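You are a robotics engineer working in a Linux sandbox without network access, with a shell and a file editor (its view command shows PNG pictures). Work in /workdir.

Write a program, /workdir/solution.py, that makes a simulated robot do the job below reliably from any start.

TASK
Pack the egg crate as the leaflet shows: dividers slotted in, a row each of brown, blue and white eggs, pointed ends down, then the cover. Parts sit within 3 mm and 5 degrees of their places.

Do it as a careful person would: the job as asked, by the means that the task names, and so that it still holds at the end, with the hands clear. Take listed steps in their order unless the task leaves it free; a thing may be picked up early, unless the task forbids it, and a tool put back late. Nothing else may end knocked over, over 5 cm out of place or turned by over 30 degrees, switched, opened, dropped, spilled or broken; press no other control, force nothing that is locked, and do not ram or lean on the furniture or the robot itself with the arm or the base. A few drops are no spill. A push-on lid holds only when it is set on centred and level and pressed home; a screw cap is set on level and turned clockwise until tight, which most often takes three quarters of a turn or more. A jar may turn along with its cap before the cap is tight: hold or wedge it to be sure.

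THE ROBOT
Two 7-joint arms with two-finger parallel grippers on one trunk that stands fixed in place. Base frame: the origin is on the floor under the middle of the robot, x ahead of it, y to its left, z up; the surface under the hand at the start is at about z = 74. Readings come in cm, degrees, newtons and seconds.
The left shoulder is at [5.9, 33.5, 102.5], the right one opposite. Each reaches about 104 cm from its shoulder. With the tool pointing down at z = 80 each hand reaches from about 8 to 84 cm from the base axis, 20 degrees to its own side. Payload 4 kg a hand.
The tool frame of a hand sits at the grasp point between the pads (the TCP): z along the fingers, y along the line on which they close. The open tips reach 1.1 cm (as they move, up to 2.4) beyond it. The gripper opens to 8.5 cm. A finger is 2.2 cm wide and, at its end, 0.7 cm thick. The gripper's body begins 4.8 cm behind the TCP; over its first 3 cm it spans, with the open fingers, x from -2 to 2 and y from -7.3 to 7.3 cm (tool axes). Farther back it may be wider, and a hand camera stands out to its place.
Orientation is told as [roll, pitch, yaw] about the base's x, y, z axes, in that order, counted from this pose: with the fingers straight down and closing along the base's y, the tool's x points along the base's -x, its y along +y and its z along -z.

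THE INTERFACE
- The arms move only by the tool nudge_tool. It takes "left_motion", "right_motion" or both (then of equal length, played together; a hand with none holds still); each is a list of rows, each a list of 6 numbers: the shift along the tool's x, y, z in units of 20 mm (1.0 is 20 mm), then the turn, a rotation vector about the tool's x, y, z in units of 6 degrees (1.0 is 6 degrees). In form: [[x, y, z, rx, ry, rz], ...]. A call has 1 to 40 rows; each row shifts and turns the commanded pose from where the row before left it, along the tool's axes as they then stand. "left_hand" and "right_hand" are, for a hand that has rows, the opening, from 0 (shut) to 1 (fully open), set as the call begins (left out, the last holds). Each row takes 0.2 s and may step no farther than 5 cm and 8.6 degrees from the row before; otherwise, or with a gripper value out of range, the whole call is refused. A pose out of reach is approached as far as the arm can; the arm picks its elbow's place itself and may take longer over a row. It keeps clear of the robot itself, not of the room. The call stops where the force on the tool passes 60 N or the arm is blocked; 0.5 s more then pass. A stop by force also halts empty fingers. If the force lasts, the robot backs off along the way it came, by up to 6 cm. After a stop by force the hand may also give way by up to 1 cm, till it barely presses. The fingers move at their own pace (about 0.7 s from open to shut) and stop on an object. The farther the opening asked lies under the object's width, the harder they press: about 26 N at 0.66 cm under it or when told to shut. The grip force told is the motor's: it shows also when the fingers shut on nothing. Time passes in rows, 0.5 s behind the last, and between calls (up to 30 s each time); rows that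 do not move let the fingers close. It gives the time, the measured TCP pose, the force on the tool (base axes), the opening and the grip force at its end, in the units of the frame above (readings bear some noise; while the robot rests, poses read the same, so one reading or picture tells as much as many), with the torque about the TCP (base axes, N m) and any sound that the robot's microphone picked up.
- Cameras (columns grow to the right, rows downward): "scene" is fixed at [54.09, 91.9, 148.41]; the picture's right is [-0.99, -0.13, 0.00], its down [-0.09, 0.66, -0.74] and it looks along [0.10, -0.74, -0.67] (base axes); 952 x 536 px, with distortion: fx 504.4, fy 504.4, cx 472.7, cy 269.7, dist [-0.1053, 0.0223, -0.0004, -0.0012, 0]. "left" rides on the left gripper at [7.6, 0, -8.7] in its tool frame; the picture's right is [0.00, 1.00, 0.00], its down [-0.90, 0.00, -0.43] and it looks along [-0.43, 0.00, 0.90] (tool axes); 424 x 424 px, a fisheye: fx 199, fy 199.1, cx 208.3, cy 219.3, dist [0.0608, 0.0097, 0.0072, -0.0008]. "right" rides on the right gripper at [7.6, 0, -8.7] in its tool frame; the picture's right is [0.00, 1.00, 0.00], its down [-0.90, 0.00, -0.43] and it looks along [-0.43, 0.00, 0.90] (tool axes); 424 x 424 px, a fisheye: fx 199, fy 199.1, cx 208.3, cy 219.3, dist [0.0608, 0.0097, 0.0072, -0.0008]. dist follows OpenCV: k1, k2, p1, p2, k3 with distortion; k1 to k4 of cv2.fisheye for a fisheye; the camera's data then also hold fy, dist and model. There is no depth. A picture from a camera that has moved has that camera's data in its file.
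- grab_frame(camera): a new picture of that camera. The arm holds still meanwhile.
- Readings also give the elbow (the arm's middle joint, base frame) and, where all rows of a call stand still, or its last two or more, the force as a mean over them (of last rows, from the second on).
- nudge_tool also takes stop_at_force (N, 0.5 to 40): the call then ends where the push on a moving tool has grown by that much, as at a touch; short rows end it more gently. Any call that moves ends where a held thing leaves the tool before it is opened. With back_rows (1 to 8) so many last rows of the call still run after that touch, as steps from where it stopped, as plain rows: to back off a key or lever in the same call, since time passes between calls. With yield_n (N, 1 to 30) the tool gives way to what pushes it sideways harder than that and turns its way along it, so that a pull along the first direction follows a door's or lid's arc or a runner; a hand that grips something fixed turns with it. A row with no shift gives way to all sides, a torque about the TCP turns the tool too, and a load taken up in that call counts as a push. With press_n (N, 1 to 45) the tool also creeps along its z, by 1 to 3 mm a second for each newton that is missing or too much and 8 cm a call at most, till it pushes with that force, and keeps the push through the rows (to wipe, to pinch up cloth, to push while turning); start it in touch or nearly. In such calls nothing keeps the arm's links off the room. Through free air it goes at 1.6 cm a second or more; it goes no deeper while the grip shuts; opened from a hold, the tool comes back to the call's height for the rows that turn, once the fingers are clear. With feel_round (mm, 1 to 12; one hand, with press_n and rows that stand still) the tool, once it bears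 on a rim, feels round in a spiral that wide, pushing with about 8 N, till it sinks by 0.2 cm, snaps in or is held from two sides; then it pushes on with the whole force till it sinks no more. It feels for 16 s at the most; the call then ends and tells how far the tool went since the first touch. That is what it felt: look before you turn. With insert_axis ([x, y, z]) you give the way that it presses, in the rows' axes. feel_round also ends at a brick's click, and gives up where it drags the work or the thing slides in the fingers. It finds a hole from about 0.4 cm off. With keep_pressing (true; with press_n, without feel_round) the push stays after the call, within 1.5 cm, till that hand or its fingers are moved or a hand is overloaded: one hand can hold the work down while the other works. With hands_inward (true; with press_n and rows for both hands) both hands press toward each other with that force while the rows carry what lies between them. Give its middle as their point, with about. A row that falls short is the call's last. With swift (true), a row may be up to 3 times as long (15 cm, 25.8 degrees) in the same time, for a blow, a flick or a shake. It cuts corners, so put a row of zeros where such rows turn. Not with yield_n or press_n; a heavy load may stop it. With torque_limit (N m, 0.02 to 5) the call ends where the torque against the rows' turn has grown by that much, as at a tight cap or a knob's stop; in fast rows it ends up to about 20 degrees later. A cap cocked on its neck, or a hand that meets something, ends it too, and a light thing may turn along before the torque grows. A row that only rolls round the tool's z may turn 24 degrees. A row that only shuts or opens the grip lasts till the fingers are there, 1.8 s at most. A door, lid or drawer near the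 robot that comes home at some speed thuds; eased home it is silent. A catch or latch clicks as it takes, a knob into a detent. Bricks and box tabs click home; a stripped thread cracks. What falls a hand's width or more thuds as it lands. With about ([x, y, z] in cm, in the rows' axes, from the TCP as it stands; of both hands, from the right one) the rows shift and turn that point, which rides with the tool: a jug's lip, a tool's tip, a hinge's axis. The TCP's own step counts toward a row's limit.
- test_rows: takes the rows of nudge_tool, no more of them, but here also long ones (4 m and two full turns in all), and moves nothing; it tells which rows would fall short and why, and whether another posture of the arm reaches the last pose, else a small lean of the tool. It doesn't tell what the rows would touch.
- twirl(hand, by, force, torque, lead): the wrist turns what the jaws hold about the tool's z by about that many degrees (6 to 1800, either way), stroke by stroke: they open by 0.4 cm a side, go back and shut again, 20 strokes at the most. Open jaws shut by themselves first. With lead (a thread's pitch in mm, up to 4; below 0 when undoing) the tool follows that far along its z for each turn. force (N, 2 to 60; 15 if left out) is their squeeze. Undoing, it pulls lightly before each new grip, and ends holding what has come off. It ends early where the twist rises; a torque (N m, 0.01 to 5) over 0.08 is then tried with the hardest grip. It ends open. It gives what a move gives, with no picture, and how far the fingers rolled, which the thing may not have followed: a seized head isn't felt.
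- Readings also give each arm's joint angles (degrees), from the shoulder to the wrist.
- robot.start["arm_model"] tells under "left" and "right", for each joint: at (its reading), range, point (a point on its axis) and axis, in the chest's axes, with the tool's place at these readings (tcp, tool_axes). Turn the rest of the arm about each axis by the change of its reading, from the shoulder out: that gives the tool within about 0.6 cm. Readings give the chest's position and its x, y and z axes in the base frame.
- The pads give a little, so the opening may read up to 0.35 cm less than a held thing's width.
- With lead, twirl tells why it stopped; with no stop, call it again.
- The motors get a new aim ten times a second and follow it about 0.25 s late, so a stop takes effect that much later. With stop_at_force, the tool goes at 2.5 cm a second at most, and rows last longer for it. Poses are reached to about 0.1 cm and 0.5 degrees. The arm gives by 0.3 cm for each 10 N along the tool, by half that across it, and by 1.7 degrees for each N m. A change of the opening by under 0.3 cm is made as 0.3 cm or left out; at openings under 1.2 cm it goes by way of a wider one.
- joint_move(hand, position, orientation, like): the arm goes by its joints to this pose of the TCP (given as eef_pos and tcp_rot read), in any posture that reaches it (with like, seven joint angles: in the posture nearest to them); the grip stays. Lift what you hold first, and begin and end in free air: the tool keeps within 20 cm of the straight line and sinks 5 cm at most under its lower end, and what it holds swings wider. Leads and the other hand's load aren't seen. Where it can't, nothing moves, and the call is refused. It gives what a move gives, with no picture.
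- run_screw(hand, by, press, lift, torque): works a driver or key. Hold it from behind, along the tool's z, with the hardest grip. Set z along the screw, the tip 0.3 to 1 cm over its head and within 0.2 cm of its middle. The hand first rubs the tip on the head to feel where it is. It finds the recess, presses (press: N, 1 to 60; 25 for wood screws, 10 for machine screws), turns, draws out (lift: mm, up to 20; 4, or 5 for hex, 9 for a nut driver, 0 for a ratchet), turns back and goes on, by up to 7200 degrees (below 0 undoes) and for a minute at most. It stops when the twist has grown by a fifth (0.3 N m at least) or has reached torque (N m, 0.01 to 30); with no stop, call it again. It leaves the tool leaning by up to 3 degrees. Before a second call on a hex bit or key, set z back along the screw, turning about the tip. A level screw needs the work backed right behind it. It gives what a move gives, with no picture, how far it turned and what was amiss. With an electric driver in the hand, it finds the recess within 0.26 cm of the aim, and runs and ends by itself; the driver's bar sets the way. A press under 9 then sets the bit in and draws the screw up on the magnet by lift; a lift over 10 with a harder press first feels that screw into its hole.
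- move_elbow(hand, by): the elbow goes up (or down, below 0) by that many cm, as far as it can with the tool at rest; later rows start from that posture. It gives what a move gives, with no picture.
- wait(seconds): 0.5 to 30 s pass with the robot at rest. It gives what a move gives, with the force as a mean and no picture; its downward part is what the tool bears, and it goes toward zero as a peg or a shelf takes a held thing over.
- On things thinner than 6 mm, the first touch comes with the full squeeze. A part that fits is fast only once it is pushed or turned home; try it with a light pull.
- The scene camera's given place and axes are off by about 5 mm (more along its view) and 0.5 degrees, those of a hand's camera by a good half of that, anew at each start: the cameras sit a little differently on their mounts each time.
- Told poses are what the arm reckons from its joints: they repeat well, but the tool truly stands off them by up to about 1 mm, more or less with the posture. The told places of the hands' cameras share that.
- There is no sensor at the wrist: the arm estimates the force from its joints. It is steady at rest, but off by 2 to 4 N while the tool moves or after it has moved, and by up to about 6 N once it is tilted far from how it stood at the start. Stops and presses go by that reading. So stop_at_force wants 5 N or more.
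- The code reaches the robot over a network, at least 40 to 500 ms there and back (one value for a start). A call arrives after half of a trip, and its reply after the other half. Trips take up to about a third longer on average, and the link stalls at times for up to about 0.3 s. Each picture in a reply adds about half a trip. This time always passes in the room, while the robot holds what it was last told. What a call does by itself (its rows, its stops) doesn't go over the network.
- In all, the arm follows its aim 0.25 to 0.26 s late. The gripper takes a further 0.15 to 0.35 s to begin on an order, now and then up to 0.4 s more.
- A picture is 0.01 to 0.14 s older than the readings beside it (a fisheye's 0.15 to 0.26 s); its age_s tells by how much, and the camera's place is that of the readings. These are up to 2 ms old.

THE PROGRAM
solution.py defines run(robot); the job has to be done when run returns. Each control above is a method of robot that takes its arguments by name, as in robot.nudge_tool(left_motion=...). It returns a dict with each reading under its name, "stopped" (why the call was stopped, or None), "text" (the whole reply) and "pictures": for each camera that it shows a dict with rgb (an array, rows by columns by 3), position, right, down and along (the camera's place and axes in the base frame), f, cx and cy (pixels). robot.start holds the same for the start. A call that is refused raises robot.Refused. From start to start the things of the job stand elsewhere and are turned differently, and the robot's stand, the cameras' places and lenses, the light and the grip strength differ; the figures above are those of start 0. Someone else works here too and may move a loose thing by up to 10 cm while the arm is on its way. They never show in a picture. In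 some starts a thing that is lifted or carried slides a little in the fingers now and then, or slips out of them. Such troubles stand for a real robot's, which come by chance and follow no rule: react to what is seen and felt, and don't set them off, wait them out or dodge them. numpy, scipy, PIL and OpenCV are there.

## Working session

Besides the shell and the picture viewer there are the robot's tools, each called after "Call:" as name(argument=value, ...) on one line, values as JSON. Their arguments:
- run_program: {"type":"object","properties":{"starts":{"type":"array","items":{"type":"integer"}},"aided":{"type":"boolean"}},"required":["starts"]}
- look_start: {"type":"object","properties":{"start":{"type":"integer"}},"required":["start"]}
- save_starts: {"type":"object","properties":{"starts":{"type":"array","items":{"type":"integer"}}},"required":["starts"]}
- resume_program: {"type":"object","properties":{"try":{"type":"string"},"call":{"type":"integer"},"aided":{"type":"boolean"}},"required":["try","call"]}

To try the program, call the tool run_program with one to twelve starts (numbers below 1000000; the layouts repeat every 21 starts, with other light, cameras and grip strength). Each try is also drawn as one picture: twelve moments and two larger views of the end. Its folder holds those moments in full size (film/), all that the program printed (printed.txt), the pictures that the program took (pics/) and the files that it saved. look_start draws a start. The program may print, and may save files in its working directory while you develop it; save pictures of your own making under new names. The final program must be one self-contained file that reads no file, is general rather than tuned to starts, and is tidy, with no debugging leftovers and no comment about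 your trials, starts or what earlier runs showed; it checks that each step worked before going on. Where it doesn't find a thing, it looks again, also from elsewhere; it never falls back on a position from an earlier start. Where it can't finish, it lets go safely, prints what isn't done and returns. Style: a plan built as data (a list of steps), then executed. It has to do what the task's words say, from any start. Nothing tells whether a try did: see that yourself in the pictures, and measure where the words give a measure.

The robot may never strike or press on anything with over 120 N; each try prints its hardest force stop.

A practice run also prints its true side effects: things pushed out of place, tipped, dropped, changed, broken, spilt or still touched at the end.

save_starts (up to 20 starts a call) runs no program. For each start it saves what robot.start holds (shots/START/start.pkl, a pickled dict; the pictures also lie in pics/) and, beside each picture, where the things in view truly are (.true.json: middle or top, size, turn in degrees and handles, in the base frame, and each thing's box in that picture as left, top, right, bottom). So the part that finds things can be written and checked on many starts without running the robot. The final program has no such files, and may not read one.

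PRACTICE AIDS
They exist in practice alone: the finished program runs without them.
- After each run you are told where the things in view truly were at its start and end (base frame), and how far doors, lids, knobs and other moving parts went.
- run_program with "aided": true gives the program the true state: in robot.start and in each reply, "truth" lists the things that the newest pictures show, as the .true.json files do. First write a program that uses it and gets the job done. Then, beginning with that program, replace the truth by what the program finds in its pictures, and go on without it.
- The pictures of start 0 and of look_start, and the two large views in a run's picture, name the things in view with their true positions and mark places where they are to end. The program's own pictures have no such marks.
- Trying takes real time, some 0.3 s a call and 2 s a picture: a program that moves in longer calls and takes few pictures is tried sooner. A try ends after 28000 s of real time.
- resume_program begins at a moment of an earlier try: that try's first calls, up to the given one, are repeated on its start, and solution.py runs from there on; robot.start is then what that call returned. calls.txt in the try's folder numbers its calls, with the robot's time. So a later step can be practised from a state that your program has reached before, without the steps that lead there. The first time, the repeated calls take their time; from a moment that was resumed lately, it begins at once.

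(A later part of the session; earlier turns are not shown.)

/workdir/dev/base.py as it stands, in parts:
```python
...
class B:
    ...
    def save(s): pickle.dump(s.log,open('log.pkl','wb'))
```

Call:
run_program(starts=[63002,63025,63049,63074,63096,63120,63143,63165,63187,63198,63220,63247])

```text
start 63002: the program ran to its end; ended at 705 s after 376 calls; force stops 0; side effects: none; picture: runs/034_start63002/film.png
truly, at the start (base frame, cm): egg crate middle [68.5, 13.3, 75.7], turned -90.0 degrees; long divider middle [48.7, 31.8, 75.7], turned -67.0 degrees; long divider middle [51.8, 33.1, 75.7], turned -67.0 degrees; short divider middle [45.5, -9.0, 75.7], turned -93.0 degrees; short divider middle [48.9, -9.2, 75.7], turned -93.0 degrees; short divider middle [52.3, -9.4, 75.7], turned -93.0 degrees; white egg middle [70.3, -28.6, 77.4], turned -92.0 degrees; white egg middle [64.7, -9.1, 77.4], turned -92.0 degrees; white egg middle [77.0, -22.4, 77.4], turned -92.0 degrees; white egg middle [70.8, -15.8, 77.4], turned -92.0 degrees; blue egg middle [64.2, -21.9, 77.4], turned -92.0 degrees; blue egg middle [76.7, -28.8, 77.4], turned -92.0 degrees; blue egg middle [71.1, -9.4, 77.4], turned -92.0 degrees; blue egg middle [77.2, -16.0, 77.4], turned -92.0 degrees; brown egg middle [70.6, -22.2, 77.4], turned -92.0 degrees; brown egg middle [64.4, -15.5, 77.4], turned -92.0 degrees
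truly, at the end (base frame, cm): egg crate middle [68.6, 13.2, 75.7], turned -89.0 degrees; long divider middle [65.8, 13.2, 76.5], turned -89.0 degrees; long divider middle [71.4, 13.2, 76.5], turned -89.0 degrees; short divider middle [68.5, 18.8, 76.5], turned 1.0 degrees; short divider middle [68.6, 13.2, 76.5], turned 1.0 degrees; short divider middle [68.7, 7.6, 76.5], turned 1.0 degrees; white egg middle [63.1, 4.7, 77.4], turned -45.0 degrees; white egg middle [62.9, 21.5, 77.4], turned -101.0 degrees; white egg middle [63.0, 10.3, 77.4], turned -56.0 degrees; white egg middle [62.9, 15.9, 77.4], turned -56.0 degrees; blue egg middle [68.6, 10.4, 77.4], turned -78.0 degrees; blue egg middle [68.7, 4.8, 77.4], turned -77.0 degrees; blue egg middle [68.5, 21.6, 77.4], turned -89.0 degrees; blue egg middle [68.5, 16.0, 77.4], turned -92.0 degrees; brown egg middle [74.2, 10.5, 77.4], turned -87.0 degrees; brown egg middle [74.1, 16.1, 77.4], turned -101.0 degrees
The crate is packed.

start 63025: the program ran to its end; ended at 786 s after 381 calls; force stops 0; side effects: none; picture: runs/034_start63025/film.png
truly, at the start (base frame, cm): egg crate middle [72.1, 15.8, 75.7], turned -83.0 degrees; long divider middle [49.6, 29.6, 75.7], turned -87.0 degrees; long divider middle [53.0, 29.8, 75.7], turned -87.0 degrees; short divider middle [48.0, -7.6, 75.7], turned -95.0 degrees; short divider middle [51.3, -7.9, 75.7], turned -95.0 degrees; short divider middle [54.7, -8.2, 75.7], turned -95.0 degrees; white egg middle [71.8, -27.1, 77.4], turned -89.0 degrees; white egg middle [65.1, -8.0, 77.4], turned -89.0 degrees; white egg middle [78.1, -20.6, 77.4], turned -89.0 degrees; white egg middle [71.6, -14.3, 77.4], turned -89.0 degrees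; blue egg middle [65.3, -20.8, 77.4], turned -89.0 degrees; blue egg middle [78.2, -27.0, 77.4], turned -89.0 degrees; blue egg middle [71.5, -7.9, 77.4], turned -89.0 degrees; blue egg middle [78.0, -14.2, 77.4], turned -89.0 degrees; brown egg middle [71.7, -20.7, 77.4], turned -89.0 degrees; brown egg middle [65.2, -14.4, 77.4], turned -89.0 degrees
truly, at the end (base frame, cm): egg crate middle [72.3, 15.9, 75.7], turned -84.0 degrees; long divider middle [69.6, 15.6, 76.5], turned -84.0 degrees; long divider middle [75.1, 16.2, 76.5], turned -84.0 degrees; short divider middle [71.7, 21.5, 76.5], turned 6.0 degrees; short divider middle [72.3, 15.9, 76.5], turned 6.0 degrees; short divider middle [72.9, 10.4, 76.5], turned 6.0 degrees; white egg middle [67.6, 7.0, 77.4], turned -40.0 degrees; white egg middle [65.8, 23.7, 77.4], turned -95.0 degrees; white egg middle [67.1, 12.5, 77.4], turned -50.0 degrees; white egg middle [66.4, 18.1, 77.4], turned -95.0 degrees; blue egg middle [72.6, 13.2, 77.4], turned -90.0 degrees; blue egg middle [73.2, 7.6, 77.4], turned -72.0 degrees; blue egg middle [71.4, 24.3, 77.4], turned -95.0 degrees; blue egg middle [72.0, 18.7, 77.4], turned -84.0 degrees; brown egg middle [78.2, 13.8, 77.4], turned -83.0 degrees; brown egg middle [77.6, 19.3, 77.4], turned -84.0 degrees
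The crate is packed.

start 63049: the program ran to its end; ended at 818 s after 369 calls; force stops 0; side effects: none; picture: runs/034_start63049/film.png
truly, at the start (base frame, cm): egg crate middle [71.7, 14.3, 75.7], turned -98.0 degrees; long divider middle [48.6, 38.2, 75.7], turned -104.0 degrees; long divider middle [51.9, 37.4, 75.7], turned -104.0 degrees; short divider middle [47.9, 5.2, 75.7], turned -82.0 degrees; short divider middle [51.3, 5.6, 75.7], turned -82.0 degrees; short divider middle [54.7, 6.1, 75.7], turned -82.0 degrees; white egg middle [68.3, -28.2, 77.4], turned -93.0 degrees; white egg middle [62.9, -8.7, 77.4], turned -93.0 degrees; white egg middle [75.0, -22.1, 77.4], turned -93.0 degrees; white egg middle [69.0, -15.4, 77.4], turned -93.0 degrees; blue egg middle [62.2, -21.5, 77.4], turned -93.0 degrees; blue egg middle [74.7, -28.5, 77.4], turned -93.0 degrees; blue egg middle [69.3, -9.0, 77.4], turned -93.0 degrees; blue egg middle [75.3, -15.7, 77.4], turned -93.0 degrees; brown egg middle [68.6, -21.8, 77.4], turned -93.0 degrees; brown egg middle [62.6, -15.1, 77.4], turned -93.0 degrees
truly, at the end (base frame, cm): egg crate middle [71.7, 14.2, 75.7], turned -98.0 degrees; long divider middle [74.5, 13.8, 76.5], turned 82.0 degrees; long divider middle [69.0, 14.6, 76.5], turned -98.0 degrees; short divider middle [71.0, 8.7, 76.5], turned -8.0 degrees; short divider middle [71.8, 14.2, 76.5], turned -8.0 degrees; short divider middle [72.5, 19.7, 76.5], turned -8.0 degrees; white egg middle [65.0, 6.7, 77.4], turned -64.0 degrees; white egg middle [67.4, 23.3, 77.4], turned -109.0 degrees; white egg middle [65.8, 12.2, 77.4], turned -64.0 degrees; white egg middle [66.6, 17.8, 77.4], turned -64.0 degrees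; blue egg middle [71.3, 11.4, 77.4], turned -64.0 degrees; blue egg middle [70.5, 5.9, 77.4], turned -87.0 degrees; blue egg middle [72.9, 22.5, 77.4], turned -109.0 degrees; blue egg middle [72.1, 17.0, 77.4], turned -99.0 degrees; brown egg middle [76.9, 10.6, 77.4], turned -87.0 degrees; brown egg middle [77.7, 16.2, 77.4], turned -100.0 degrees
The crate is packed.

start 63074: the program ran to its end; ended at 756 s after 367 calls; force stops 0; side effects: none; picture: runs/034_start63074/film.png
truly, at the start (base frame, cm): egg crate middle [73.0, 12.7, 75.7], turned -86.0 degrees; long divider middle [48.2, 35.3, 75.7], turned -92.0 degrees; long divider middle [51.6, 35.2, 75.7], turned -92.0 degrees; short divider middle [48.3, 0.1, 75.7], turned -109.0 degrees; short divider middle [51.5, -1.0, 75.7], turned -109.0 degrees; short divider middle [54.7, -2.1, 75.7], turned -109.0 degrees; white egg middle [70.6, -28.6, 77.4], turned -95.0 degrees; white egg middle [66.0, -8.9, 77.4], turned -95.0 degrees; white egg middle [77.5, -22.8, 77.4], turned -95.0 degrees; white egg middle [71.8, -15.8, 77.4], turned -95.0 degrees; blue egg middle [64.8, -21.6, 77.4], turned -95.0 degrees; blue egg middle [76.9, -29.2, 77.4], turned -95.0 degrees; blue egg middle [72.4, -9.5, 77.4], turned -95.0 degrees; blue egg middle [78.1, -16.4, 77.4], turned -95.0 degrees; brown egg middle [71.2, -22.2, 77.4], turned -95.0 degrees; brown egg middle [65.4, -15.3, 77.4], turned -95.0 degrees
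truly, at the end (base frame, cm): egg crate middle [73.1, 12.7, 75.7], turned -86.0 degrees; long divider middle [75.9, 12.9, 76.5], turned 94.0 degrees; long divider middle [70.3, 12.5, 76.5], turned 94.0 degrees; short divider middle [72.8, 18.3, 76.5], turned 4.0 degrees; short divider middle [73.1, 12.7, 76.5], turned 4.0 degrees; short divider middle [73.5, 7.1, 76.5], turned 4.0 degrees; white egg middle [68.1, 4.0, 77.4], turned -53.0 degrees; white egg middle [67.7, 9.6, 77.4], turned -53.0 degrees; white egg middle [67.3, 15.2, 77.4], turned -97.0 degrees; blue egg middle [73.3, 9.9, 77.4], turned -75.0 degrees; blue egg middle [73.7, 4.4, 77.4], turned -74.0 degrees; blue egg middle [72.6, 21.1, 77.4], turned -97.0 degrees; blue egg middle [72.9, 15.5, 77.4], turned -86.0 degrees; brown egg middle [78.9, 10.3, 77.4], turned -86.0 degrees; brown egg middle [78.5, 15.9, 77.4], turned -97.0 degrees; brown egg middle [78.1, 21.5, 77.4], turned -97.0 degrees
The crate is packed.

start 63096: the program ran to its end; ended at 779 s after 386 calls; force stops 0; side effects: none; picture: runs/034_start63096/film.png
truly, at the start (base frame, cm): egg crate middle [69.7, 14.6, 75.7], turned -86.0 degrees; long divider middle [47.7, 29.7, 75.7], turned -92.0 degrees; long divider middle [51.1, 29.5, 75.7], turned -92.0 degrees; short divider middle [47.2, -10.4, 75.7], turned -95.0 degrees; short divider middle [50.6, -10.7, 75.7], turned -95.0 degrees; short divider middle [54.0, -11.0, 75.7], turned -95.0 degrees; white egg middle [68.9, -28.8, 77.4], turned -91.0 degrees; white egg middle [62.9, -9.4, 77.4], turned -91.0 degrees; white egg middle [75.4, -22.5, 77.4], turned -91.0 degrees; white egg middle [69.2, -16.0, 77.4], turned -91.0 degrees; blue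 egg middle [62.6, -22.2, 77.4], turned -91.0 degrees; blue egg middle [75.3, -28.9, 77.4], turned -91.0 degrees; blue egg middle [69.3, -9.6, 77.4], turned -91.0 degrees; blue egg middle [75.6, -16.1, 77.4], turned -91.0 degrees; brown egg middle [69.0, -22.4, 77.4], turned -91.0 degrees; brown egg middle [62.8, -15.8, 77.4], turned -91.0 degrees
truly, at the end (base frame, cm): egg crate middle [70.0, 14.5, 75.7], turned -85.0 degrees; long divider middle [72.8, 14.7, 76.5], turned -85.0 degrees; long divider middle [67.2, 14.3, 76.5], turned -85.0 degrees; short divider middle [69.5, 20.1, 76.5], turned 5.0 degrees; short divider middle [69.9, 14.5, 76.5], turned 5.0 degrees; short divider middle [70.4, 8.9, 76.5], turned -175.0 degrees; white egg middle [65.0, 5.7, 77.4], turned -40.0 degrees; white egg middle [63.7, 22.4, 77.4], turned -97.0 degrees; white egg middle [64.6, 11.3, 77.4], turned -52.0 degrees; white egg middle [64.1, 16.9, 77.4], turned -52.0 degrees; blue egg middle [70.2, 11.7, 77.4], turned -97.0 degrees; blue egg middle [70.6, 6.1, 77.4], turned -72.0 degrees; blue egg middle [69.3, 22.9, 77.4], turned -86.0 degrees; blue egg middle [69.7, 17.3, 77.4], turned -91.0 degrees; brown egg middle [75.8, 12.2, 77.4], turned -83.0 degrees; brown egg middle [75.3, 17.8, 77.4], turned -74.0 degrees
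near long divider: it has shifted in the fingers
The crate is packed.

start 63120: the program ran to its end; ended at 784 s after 455 calls; force stops 0; side effects: none; picture: runs/034_start63120/film.png
truly, at the start (base frame, cm): egg crate middle [71.8, 10.8, 75.7], turned -86.0 degrees; long divider middle [49.9, 29.0, 75.7], turned -64.0 degrees; long divider middle [53.0, 30.5, 75.7], turned -64.0 degrees; short divider middle [46.3, -5.4, 75.7], turned -87.0 degrees; short divider middle [49.6, -5.3, 75.7], turned -87.0 degrees; short divider middle [53.0, -5.1, 75.7], turned -87.0 degrees; white egg middle [68.5, -28.4, 77.4], turned -92.0 degrees; white egg middle [62.6, -9.1, 77.4], turned -92.0 degrees; white egg middle [75.1, -22.2, 77.4], turned -92.0 degrees; white egg middle [68.9, -15.7, 77.4], turned -92.0 degrees; blue egg middle [62.3, -21.9, 77.4], turned -92.0 degrees; blue egg middle [74.9, -28.6, 77.4], turned -92.0 degrees; blue egg middle [69.0, -9.3, 77.4], turned -92.0 degrees; blue egg middle [75.3, -15.8, 77.4], turned -92.0 degrees; brown egg middle [68.7, -22.0, 77.4], turned -92.0 degrees; brown egg middle [62.5, -15.5, 77.4], turned -92.0 degrees
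truly, at the end (base frame, cm): egg crate middle [71.8, 10.6, 75.7], turned -86.0 degrees; long divider middle [69.0, 10.4, 76.5], turned -86.0 degrees; long divider middle [74.6, 10.8, 76.5], turned -86.0 degrees; short divider middle [72.2, 5.0, 76.5], turned 4.0 degrees; short divider middle [71.8, 10.6, 76.5], turned 4.0 degrees; short divider middle [71.4, 16.2, 76.5], turned 4.0 degrees; white egg middle [66.8, 1.9, 77.4], turned -52.0 degrees; white egg middle [65.6, 18.6, 77.4], turned -97.0 degrees; white egg middle [66.4, 7.4, 77.4], turned -30.0 degrees; white egg middle [66.0, 13.0, 77.4], turned -52.0 degrees; blue egg middle [72.0, 7.8, 77.4], turned -85.0 degrees; blue egg middle [72.4, 2.3, 77.4], turned -74.0 degrees; blue egg middle [71.2, 19.0, 77.4], turned -86.0 degrees; blue egg middle [71.6, 13.4, 77.4], turned -83.0 degrees; brown egg middle [77.6, 8.3, 77.4], turned -97.0 degrees; brown egg middle [77.2, 13.8, 77.4], turned -75.0 degrees
brown egg 2: it does not sit well
white egg 3: it is not in the hand
cover: it was not where it had been
The crate is packed.

start 63143: the program ran to its end; ended at 706 s after 368 calls; force stops 0; side effects: none; picture: runs/034_start63143/film.png
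truly, at the start (base frame, cm): egg crate middle [73.9, 14.9, 75.7], turned -87.0 degrees; long divider middle [48.9, 34.1, 75.7], turned -107.0 degrees; long divider middle [52.1, 33.1, 75.7], turned -107.0 degrees; short divider middle [45.2, 1.4, 75.7], turned -91.0 degrees; short divider middle [48.6, 1.3, 75.7], turned -91.0 degrees; short divider middle [52.0, 1.3, 75.7], turned -91.0 degrees; white egg middle [68.9, -24.4, 77.4], turned -95.0 degrees; white egg middle [64.1, -4.8, 77.4], turned -95.0 degrees; white egg middle [75.8, -18.6, 77.4], turned -95.0 degrees; white egg middle [69.9, -11.7, 77.4], turned -95.0 degrees; blue egg middle [63.0, -17.5, 77.4], turned -95.0 degrees; blue egg middle [75.3, -25.0, 77.4], turned -95.0 degrees; blue egg middle [70.5, -5.3, 77.4], turned -95.0 degrees; blue egg middle [76.3, -12.2, 77.4], turned -95.0 degrees; brown egg middle [69.4, -18.1, 77.4], turned -95.0 degrees; brown egg middle [63.6, -11.1, 77.4], turned -95.0 degrees
truly, at the end (base frame, cm): egg crate middle [73.6, 15.3, 75.7], turned -87.0 degrees; long divider middle [76.5, 15.4, 76.5], turned 93.0 degrees; long divider middle [70.9, 15.1, 76.5], turned 93.0 degrees; short divider middle [73.4, 20.9, 76.5], turned 3.0 degrees; short divider middle [73.7, 15.3, 76.5], turned 3.0 degrees; short divider middle [74.0, 9.7, 76.5], turned 3.0 degrees; white egg middle [68.5, 6.6, 77.4], turned -53.0 degrees; white egg middle [67.6, 23.4, 77.4], turned -98.0 degrees; white egg middle [68.2, 12.2, 77.4], turned -53.0 degrees; white egg middle [67.9, 17.8, 77.4], turned -98.0 degrees; blue egg middle [73.8, 12.5, 77.4], turned -98.0 degrees; blue egg middle [74.1, 6.9, 77.4], turned -76.0 degrees; blue egg middle [73.2, 23.7, 77.4], turned -98.0 degrees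; blue egg middle [73.5, 18.1, 77.4], turned -89.0 degrees; brown egg middle [79.4, 12.8, 77.4], turned -79.0 degrees; brown egg middle [79.1, 18.4, 77.4], turned -80.0 degrees
The crate is packed.

start 63165: the program ran to its end; ended at 690 s after 368 calls; force stops 0; side effects: none; picture: runs/034_start63165/film.png
truly, at the start (base frame, cm): egg crate middle [73.9, 14.5, 75.7], turned -89.0 degrees; long divider middle [51.3, 25.6, 75.7], turned -70.0 degrees; long divider middle [54.5, 26.7, 75.7], turned -70.0 degrees; short divider middle [49.7, -4.9, 75.7], turned -105.0 degrees; short divider middle [53.0, -5.8, 75.7], turned -105.0 degrees; short divider middle [56.3, -6.7, 75.7], turned -105.0 degrees; white egg middle [71.3, -27.1, 77.4], turned -91.0 degrees; white egg middle [65.4, -7.7, 77.4], turned -91.0 degrees; white egg middle [77.9, -20.8, 77.4], turned -91.0 degrees; white egg middle [71.6, -14.3, 77.4], turned -91.0 degrees; blue egg middle [65.1, -20.5, 77.4], turned -91.0 degrees; blue egg middle [77.7, -27.2, 77.4], turned -91.0 degrees; blue egg middle [71.8, -7.9, 77.4], turned -91.0 degrees; blue egg middle [78.0, -14.4, 77.4], turned -91.0 degrees; brown egg middle [71.5, -20.7, 77.4], turned -91.0 degrees; brown egg middle [65.2, -14.1, 77.4], turned -91.0 degrees
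truly, at the end (base frame, cm): egg crate middle [73.8, 14.8, 75.7], turned -88.0 degrees; long divider middle [71.0, 14.6, 76.5], turned -88.0 degrees; long divider middle [76.6, 14.9, 76.5], turned -88.0 degrees; short divider middle [73.6, 20.3, 76.5], turned 2.0 degrees; short divider middle [73.8, 14.8, 76.5], turned 2.0 degrees; short divider middle [74.0, 9.2, 76.5], turned 2.0 degrees; white egg middle [68.5, 6.1, 77.4], turned -54.0 degrees; white egg middle [67.9, 22.9, 77.4], turned -99.0 degrees; white egg middle [68.3, 11.7, 77.4], turned -54.0 degrees; white egg middle [68.1, 17.3, 77.4], turned -99.0 degrees; blue egg middle [73.9, 12.0, 77.4], turned -77.0 degrees; blue egg middle [74.1, 6.4, 77.4], turned -77.0 degrees; blue egg middle [73.5, 23.1, 77.4], turned -99.0 degrees; blue egg middle [73.7, 17.6, 77.4], turned -86.0 degrees; brown egg middle [79.5, 12.2, 77.4], turned -86.0 degrees; brown egg middle [79.3, 17.8, 77.4], turned -86.0 degrees
The crate is packed.

start 63187: the program ran to its end; ended at 669 s after 361 calls; force stops 0; side effects: none; picture: runs/034_start63187/film.png
truly, at the start (base frame, cm): egg crate middle [69.9, 12.8, 75.7], turned -95.0 degrees; long divider middle [47.5, 24.3, 75.7], turned -90.0 degrees; long divider middle [50.9, 24.4, 75.7], turned -90.0 degrees; short divider middle [46.8, -0.1, 75.7], turned -86.0 degrees; short divider middle [50.2, 0.1, 75.7], turned -86.0 degrees; short divider middle [53.6, 0.4, 75.7], turned -86.0 degrees; white egg middle [68.2, -27.6, 77.4], turned -103.0 degrees; white egg middle [66.1, -7.5, 77.4], turned -103.0 degrees; white egg middle [75.8, -22.7, 77.4], turned -103.0 degrees; white egg middle [70.9, -15.1, 77.4], turned -103.0 degrees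; blue egg middle [63.3, -19.9, 77.4], turned -103.0 degrees; blue egg middle [74.4, -29.0, 77.4], turned -103.0 degrees; blue egg middle [72.3, -8.8, 77.4], turned -103.0 degrees; blue egg middle [77.2, -16.5, 77.4], turned -103.0 degrees; brown egg middle [69.5, -21.3, 77.4], turned -103.0 degrees; brown egg middle [64.7, -13.7, 77.4], turned -103.0 degrees
truly, at the end (base frame, cm): egg crate middle [70.0, 13.0, 75.7], turned -94.0 degrees; long divider middle [67.1, 13.1, 76.5], turned -94.0 degrees; long divider middle [72.8, 12.7, 76.5], turned -94.0 degrees; short divider middle [69.5, 7.4, 76.5], turned -4.0 degrees; short divider middle [70.0, 13.0, 76.5], turned -4.0 degrees; short divider middle [70.4, 18.5, 76.5], turned -4.0 degrees; white egg middle [63.7, 5.0, 77.4], turned -61.0 degrees; white egg middle [65.0, 21.8, 77.4], turned -128.0 degrees; white egg middle [64.2, 10.6, 77.4], turned -61.0 degrees; white egg middle [64.6, 16.2, 77.4], turned -80.0 degrees; blue egg middle [69.7, 10.2, 77.4], turned -106.0 degrees; blue egg middle [69.3, 4.6, 77.4], turned -82.0 degrees; blue egg middle [70.6, 21.3, 77.4], turned -95.0 degrees; blue egg middle [70.2, 15.8, 77.4], turned -96.0 degrees; brown egg middle [75.3, 9.7, 77.4], turned -83.0 degrees; brown egg middle [75.8, 15.3, 77.4], turned -83.0 degrees
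The crate is packed.

start 63198: the program ran to its end; ended at 701 s after 373 calls; force stops 0; side effects: none; picture: runs/034_start63198/film.png
truly, at the start (base frame, cm): egg crate middle [68.3, 14.3, 75.7], turned -89.0 degrees; long divider middle [45.4, 29.9, 75.7], turned -89.0 degrees; long divider middle [48.8, 30.0, 75.7], turned -89.0 degrees; short divider middle [45.2, -9.3, 75.7], turned -90.0 degrees; short divider middle [48.6, -9.3, 75.7], turned -90.0 degrees; short divider middle [52.0, -9.3, 75.7], turned -90.0 degrees; white egg middle [70.3, -25.3, 77.4], turned -84.0 degrees; white egg middle [62.0, -6.9, 77.4], turned -84.0 degrees; white egg middle [76.0, -18.3, 77.4], turned -84.0 degrees; white egg middle [69.0, -12.6, 77.4], turned -84.0 degrees; blue egg middle [63.3, -19.6, 77.4], turned -84.0 degrees; blue egg middle [76.7, -24.7, 77.4], turned -84.0 degrees; blue egg middle [68.4, -6.2, 77.4], turned -84.0 degrees; blue egg middle [75.4, -12.0, 77.4], turned -84.0 degrees; brown egg middle [69.6, -19.0, 77.4], turned -84.0 degrees; brown egg middle [62.6, -13.2, 77.4], turned -84.0 degrees
truly, at the end (base frame, cm): egg crate middle [68.1, 14.3, 75.7], turned -88.0 degrees; long divider middle [65.4, 14.2, 76.5], turned -88.0 degrees; long divider middle [71.0, 14.4, 76.5], turned -88.0 degrees; short divider middle [68.3, 8.7, 76.5], turned 2.0 degrees; short divider middle [68.2, 14.3, 76.5], turned 2.0 degrees; short divider middle [68.0, 19.9, 76.5], turned 2.0 degrees; white egg middle [62.8, 5.7, 77.4], turned -32.0 degrees; white egg middle [62.3, 22.5, 77.4], turned -88.0 degrees; white egg middle [62.6, 11.3, 77.4], turned -42.0 degrees; white egg middle [62.5, 16.9, 77.4], turned -55.0 degrees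; blue egg middle [68.2, 11.5, 77.4], turned -88.0 degrees; blue egg middle [68.4, 5.9, 77.4], turned -77.0 degrees; blue egg middle [67.9, 22.7, 77.4], turned -87.0 degrees; blue egg middle [68.0, 17.1, 77.4], turned -89.0 degrees; brown egg middle [73.8, 11.7, 77.4], turned -89.0 degrees; brown egg middle [73.7, 17.2, 77.4], turned -82.0 degrees
The crate is packed.

start 63220: the program ran to its end; ended at 757 s after 371 calls; force stops 0; side effects: none; picture: runs/034_start63220/film.png
truly, at the start (base frame, cm): egg crate middle [73.4, 17.1, 75.7], turned -86.0 degrees; long divider middle [49.9, 42.9, 75.7], turned -81.0 degrees; long divider middle [53.3, 43.4, 75.7], turned -81.0 degrees; short divider middle [47.1, 0.8, 75.7], turned -90.0 degrees; short divider middle [50.5, 0.8, 75.7], turned -90.0 degrees; short divider middle [53.9, 0.8, 75.7], turned -90.0 degrees; white egg middle [68.7, -28.0, 77.4], turned -96.0 degrees; white egg middle [64.4, -8.2, 77.4], turned -96.0 degrees; white egg middle [75.7, -22.4, 77.4], turned -96.0 degrees; white egg middle [70.1, -15.3, 77.4], turned -96.0 degrees; blue egg middle [63.0, -21.0, 77.4], turned -96.0 degrees; blue egg middle [75.0, -28.7, 77.4], turned -96.0 degrees; blue egg middle [70.8, -8.9, 77.4], turned -96.0 degrees; blue egg middle [76.5, -16.0, 77.4], turned -96.0 degrees; brown egg middle [69.4, -21.7, 77.4], turned -96.0 degrees; brown egg middle [63.7, -14.6, 77.4], turned -96.0 degrees
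truly, at the end (base frame, cm): egg crate middle [73.5, 17.1, 75.7], turned -86.0 degrees; long divider middle [70.7, 16.9, 76.5], turned -86.0 degrees; long divider middle [76.3, 17.3, 76.5], turned 94.0 degrees; short divider middle [73.9, 11.5, 76.5], turned 4.0 degrees; short divider middle [73.5, 17.1, 76.5], turned 4.0 degrees; short divider middle [73.0, 22.7, 76.5], turned 4.0 degrees; white egg middle [68.5, 8.3, 77.4], turned -52.0 degrees; white egg middle [67.2, 25.0, 77.4], turned -97.0 degrees; white egg middle [68.1, 13.9, 77.4], turned -52.0 degrees; white egg middle [67.7, 19.5, 77.4], turned -97.0 degrees; blue egg middle [73.7, 14.3, 77.4], turned -97.0 degrees; blue egg middle [74.1, 8.7, 77.4], turned -74.0 degrees; blue egg middle [72.8, 25.5, 77.4], turned -97.0 degrees; blue egg middle [73.2, 19.9, 77.4], turned -97.0 degrees; brown egg middle [79.3, 14.7, 77.4], turned -97.0 degrees; brown egg middle [78.8, 20.3, 77.4], turned -74.0 degrees
The crate is packed.

start 63247: the program ran to its end; ended at 746 s after 414 calls; force stops 0; side effects: none; picture: runs/034_start63247/film.png
truly, at the start (base frame, cm): egg crate middle [69.5, 16.4, 75.7], turned -88.0 degrees; long divider middle [45.4, 33.2, 75.7], turned -90.0 degrees; long divider middle [48.8, 33.2, 75.7], turned -90.0 degrees; short divider middle [46.1, -2.2, 75.7], turned -96.0 degrees; short divider middle [49.5, -2.6, 75.7], turned -96.0 degrees; short divider middle [52.9, -2.9, 75.7], turned -96.0 degrees; white egg middle [68.5, -26.4, 77.4], turned -105.0 degrees; white egg middle [67.1, -6.2, 77.4], turned -105.0 degrees; white egg middle [76.3, -21.8, 77.4], turned -105.0 degrees; white egg middle [71.7, -14.0, 77.4], turned -105.0 degrees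; blue egg middle [63.9, -18.6, 77.4], turned -105.0 degrees; blue egg middle [74.7, -28.0, 77.4], turned -105.0 degrees; blue egg middle [73.3, -7.8, 77.4], turned -105.0 degrees; blue egg middle [77.9, -15.6, 77.4], turned -105.0 degrees; brown egg middle [70.1, -20.2, 77.4], turned -105.0 degrees; brown egg middle [65.5, -12.4, 77.4], turned -105.0 degrees
truly, at the end (base frame, cm): egg crate middle [69.6, 16.3, 75.7], turned -88.0 degrees; long divider middle [66.8, 16.2, 76.5], turned -88.0 degrees; long divider middle [72.3, 16.4, 76.5], turned -88.0 degrees; short divider middle [69.4, 21.9, 76.5], turned 2.0 degrees; short divider middle [69.6, 16.3, 76.5], turned 2.0 degrees; short divider middle [69.7, 10.7, 76.5], turned 2.0 degrees; white egg middle [64.2, 7.7, 77.4], turned -54.0 degrees; white egg middle [63.7, 24.5, 77.4], turned -122.0 degrees; white egg middle [64.1, 13.3, 77.4], turned -73.0 degrees; white egg middle [63.9, 18.9, 77.4], turned -122.0 degrees; blue egg middle [69.6, 13.5, 77.4], turned -99.0 degrees; blue egg middle [69.8, 7.9, 77.4], turned -77.0 degrees; blue egg middle [69.3, 24.7, 77.4], turned -99.0 degrees; blue egg middle [69.5, 19.1, 77.4], turned -77.0 degrees; brown egg middle [75.2, 13.7, 77.4], turned -88.0 degrees; brown egg middle [75.1, 19.3, 77.4], turned -86.0 degrees
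left short divider: it is not in the hand
The crate is packed.
```

```bash
cd /workdir && md5sum solution.py && ls runs | tail -15 && python3 - <<'E'
from glob import glob
from PIL import Image
ds=sorted(glob('runs/034_*'))
ims=[]
for d in ds:
    fs=sorted(glob(d+'/pics/*left.png'))
    if not fs: 
        print(d,'no left'); continue
    print(d,len(fs),fs[-4:])
    ims.append(Image.open(fs[-4]).convert('RGB'))
W=424
m=Image.new('RGB',(W*4,W*3))
for i,im in enumerate(ims[:12]): m.paste(im,((i%4)*W,(i//4)*W))
m.save('/tmp/m.png')
E
```

```text
8499ddddbcbd203489eddf9727fa3ad8  solution.py
033_start3
033_start8
033_start9
034_start63002
034_start63025
034_start63049
034_start63074
034_start63096
034_start63120
034_start63143
034_start63165
034_start63187
034_start63198
034_start63220
034_start63247
runs/034_start63002 57 ['runs/034_start63002/pics/417_left.png', 'runs/034_start63002/pics/419_left.png', 'runs/034_start63002/pics/421_left.png', 'runs/034_start63002/pics/423_left.png']
runs/034_start63025 65 ['runs/034_start63025/pics/422_left.png', 'runs/034_start63025/pics/424_left.png', 'runs/034_start63025/pics/426_left.png', 'runs/034_start63025/pics/429_left.png']
runs/034_start63049 57 ['runs/034_start63049/pics/410_left.png', 'runs/034_start63049/pics/412_left.png', 'runs/034_start63049/pics/414_left.png', 'runs/034_start63049/pics/416_left.png']
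runs/034_start63074 60 ['runs/034_start63074/pics/408_left.png', 'runs/034_start63074/pics/410_left.png', 'runs/034_start63074/pics/412_left.png', 'runs/034_start63074/pics/414_left.png']
runs/034_start63096 56 ['runs/034_start63096/pics/429_left.png', 'runs/034_start63096/pics/431_left.png', 'runs/034_start63096/pics/433_left.png', 'runs/034_start63096/pics/435_left.png']
runs/034_start63120 78 ['runs/034_start63120/pics/499_left.png', 'runs/034_start63120/pics/501_left.png', 'runs/034_start63120/pics/503_left.png', 'runs/034_start63120/pics/505_left.png']
runs/034_start63143 63 ['runs/034_start63143/pics/408_left.png', 'runs/034_start63143/pics/410_left.png', 'runs/034_start63143/pics/412_left.png', 'runs/034_start63143/pics/414_left.png']
runs/034_start63165 63 ['runs/034_start63165/pics/409_left.png', 'runs/034_start63165/pics/411_left.png', 'runs/034_start63165/pics/413_left.png', 'runs/034_start63165/pics/415_left.png']
runs/034_start63187 57 ['runs/034_start63187/pics/401_left.png', 'runs/034_start63187/pics/403_left.png', 'runs/034_start63187/pics/406_left.png', 'runs/034_start63187/pics/408_left.png']
runs/034_start63198 57 ['runs/034_start63198/pics/413_left.png', 'runs/034_start63198/pics/415_left.png', 'runs/034_start63198/pics/418_left.png', 'runs/034_start63198/pics/420_left.png']
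runs/034_start63220 66 ['runs/034_start63220/pics/413_left.png', 'runs/034_start63220/pics/415_left.png', 'runs/034_start63220/pics/417_left.png', 'runs/034_start63220/pics/419_left.png']
runs/034_start63247 72 ['runs/034_start63247/pics/456_left.png', 'runs/034_start63247/pics/458_left.png', 'runs/034_start63247/pics/460_left.png', 'runs/034_start63247/pics/462_left.png']
```

View /tmp/m.png

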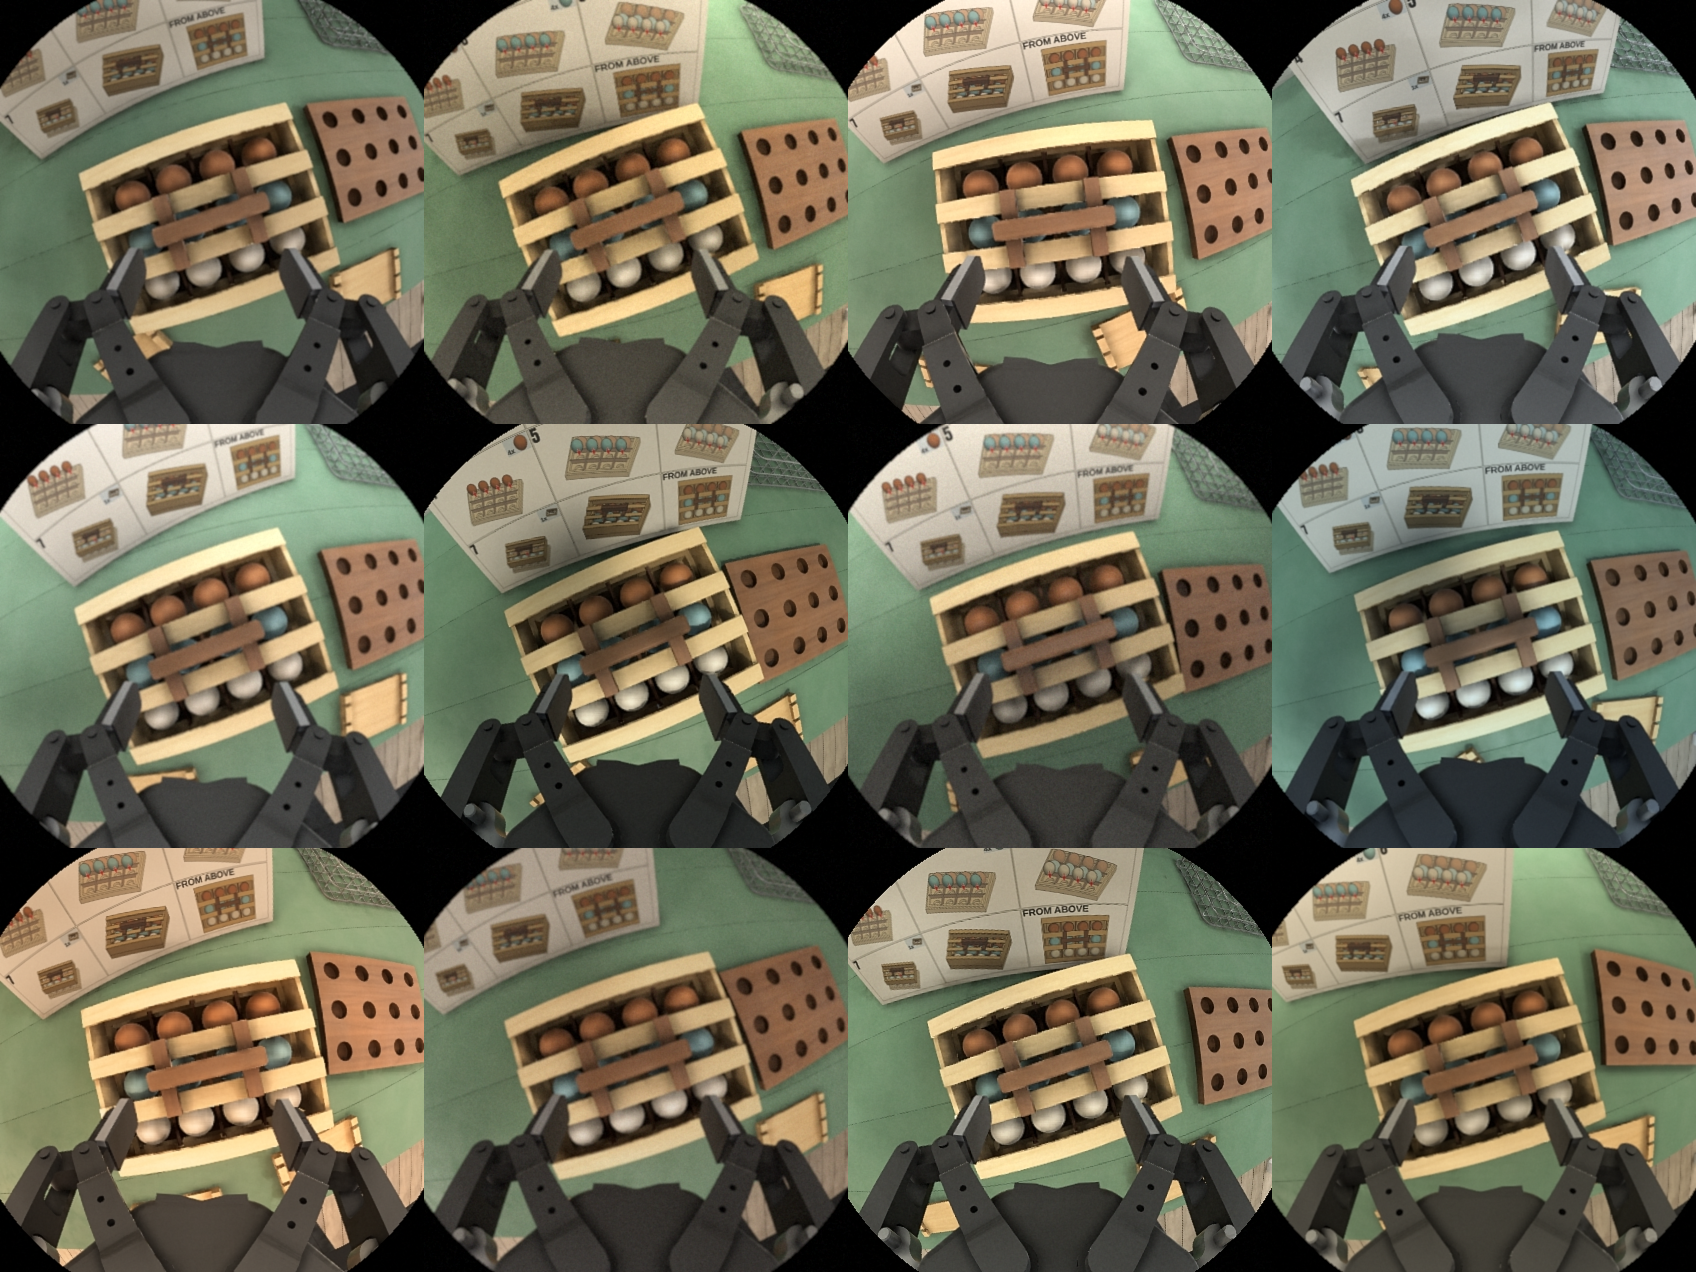

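```bash
cd /workdir && for d in runs/034_*; do echo "== $d"; cat $d/printed.txt | cut -c1-220; done; ls runs/034_start63002; python3 -m py_compile solution.py && echo compiled; grep -nE "open\(|truth|pickle|imwrite|\.save\(" solution.py | head
```

```text
== runs/034_start63002
The crate is packed.
== runs/034_start63025
The crate is packed.
== runs/034_start63049
The crate is packed.
== runs/034_start63074
The crate is packed.
== runs/034_start63096
near long divider: it has shifted in the fingers
The crate is packed.
== runs/034_start63120
brown egg 2: it does not sit well
white egg 3: it is not in the hand
cover: it was not where it had been
The crate is packed.
== runs/034_start63143
The crate is packed.
== runs/034_start63165
The crate is packed.
== runs/034_start63187
The crate is packed.
== runs/034_start63198
The crate is packed.
== runs/034_start63220
The crate is packed.
== runs/034_start63247
left short divider: it is not in the hand
The crate is packed.
calls.txt
film
film.png
pics
printed.txt
solution.py
compiled
```

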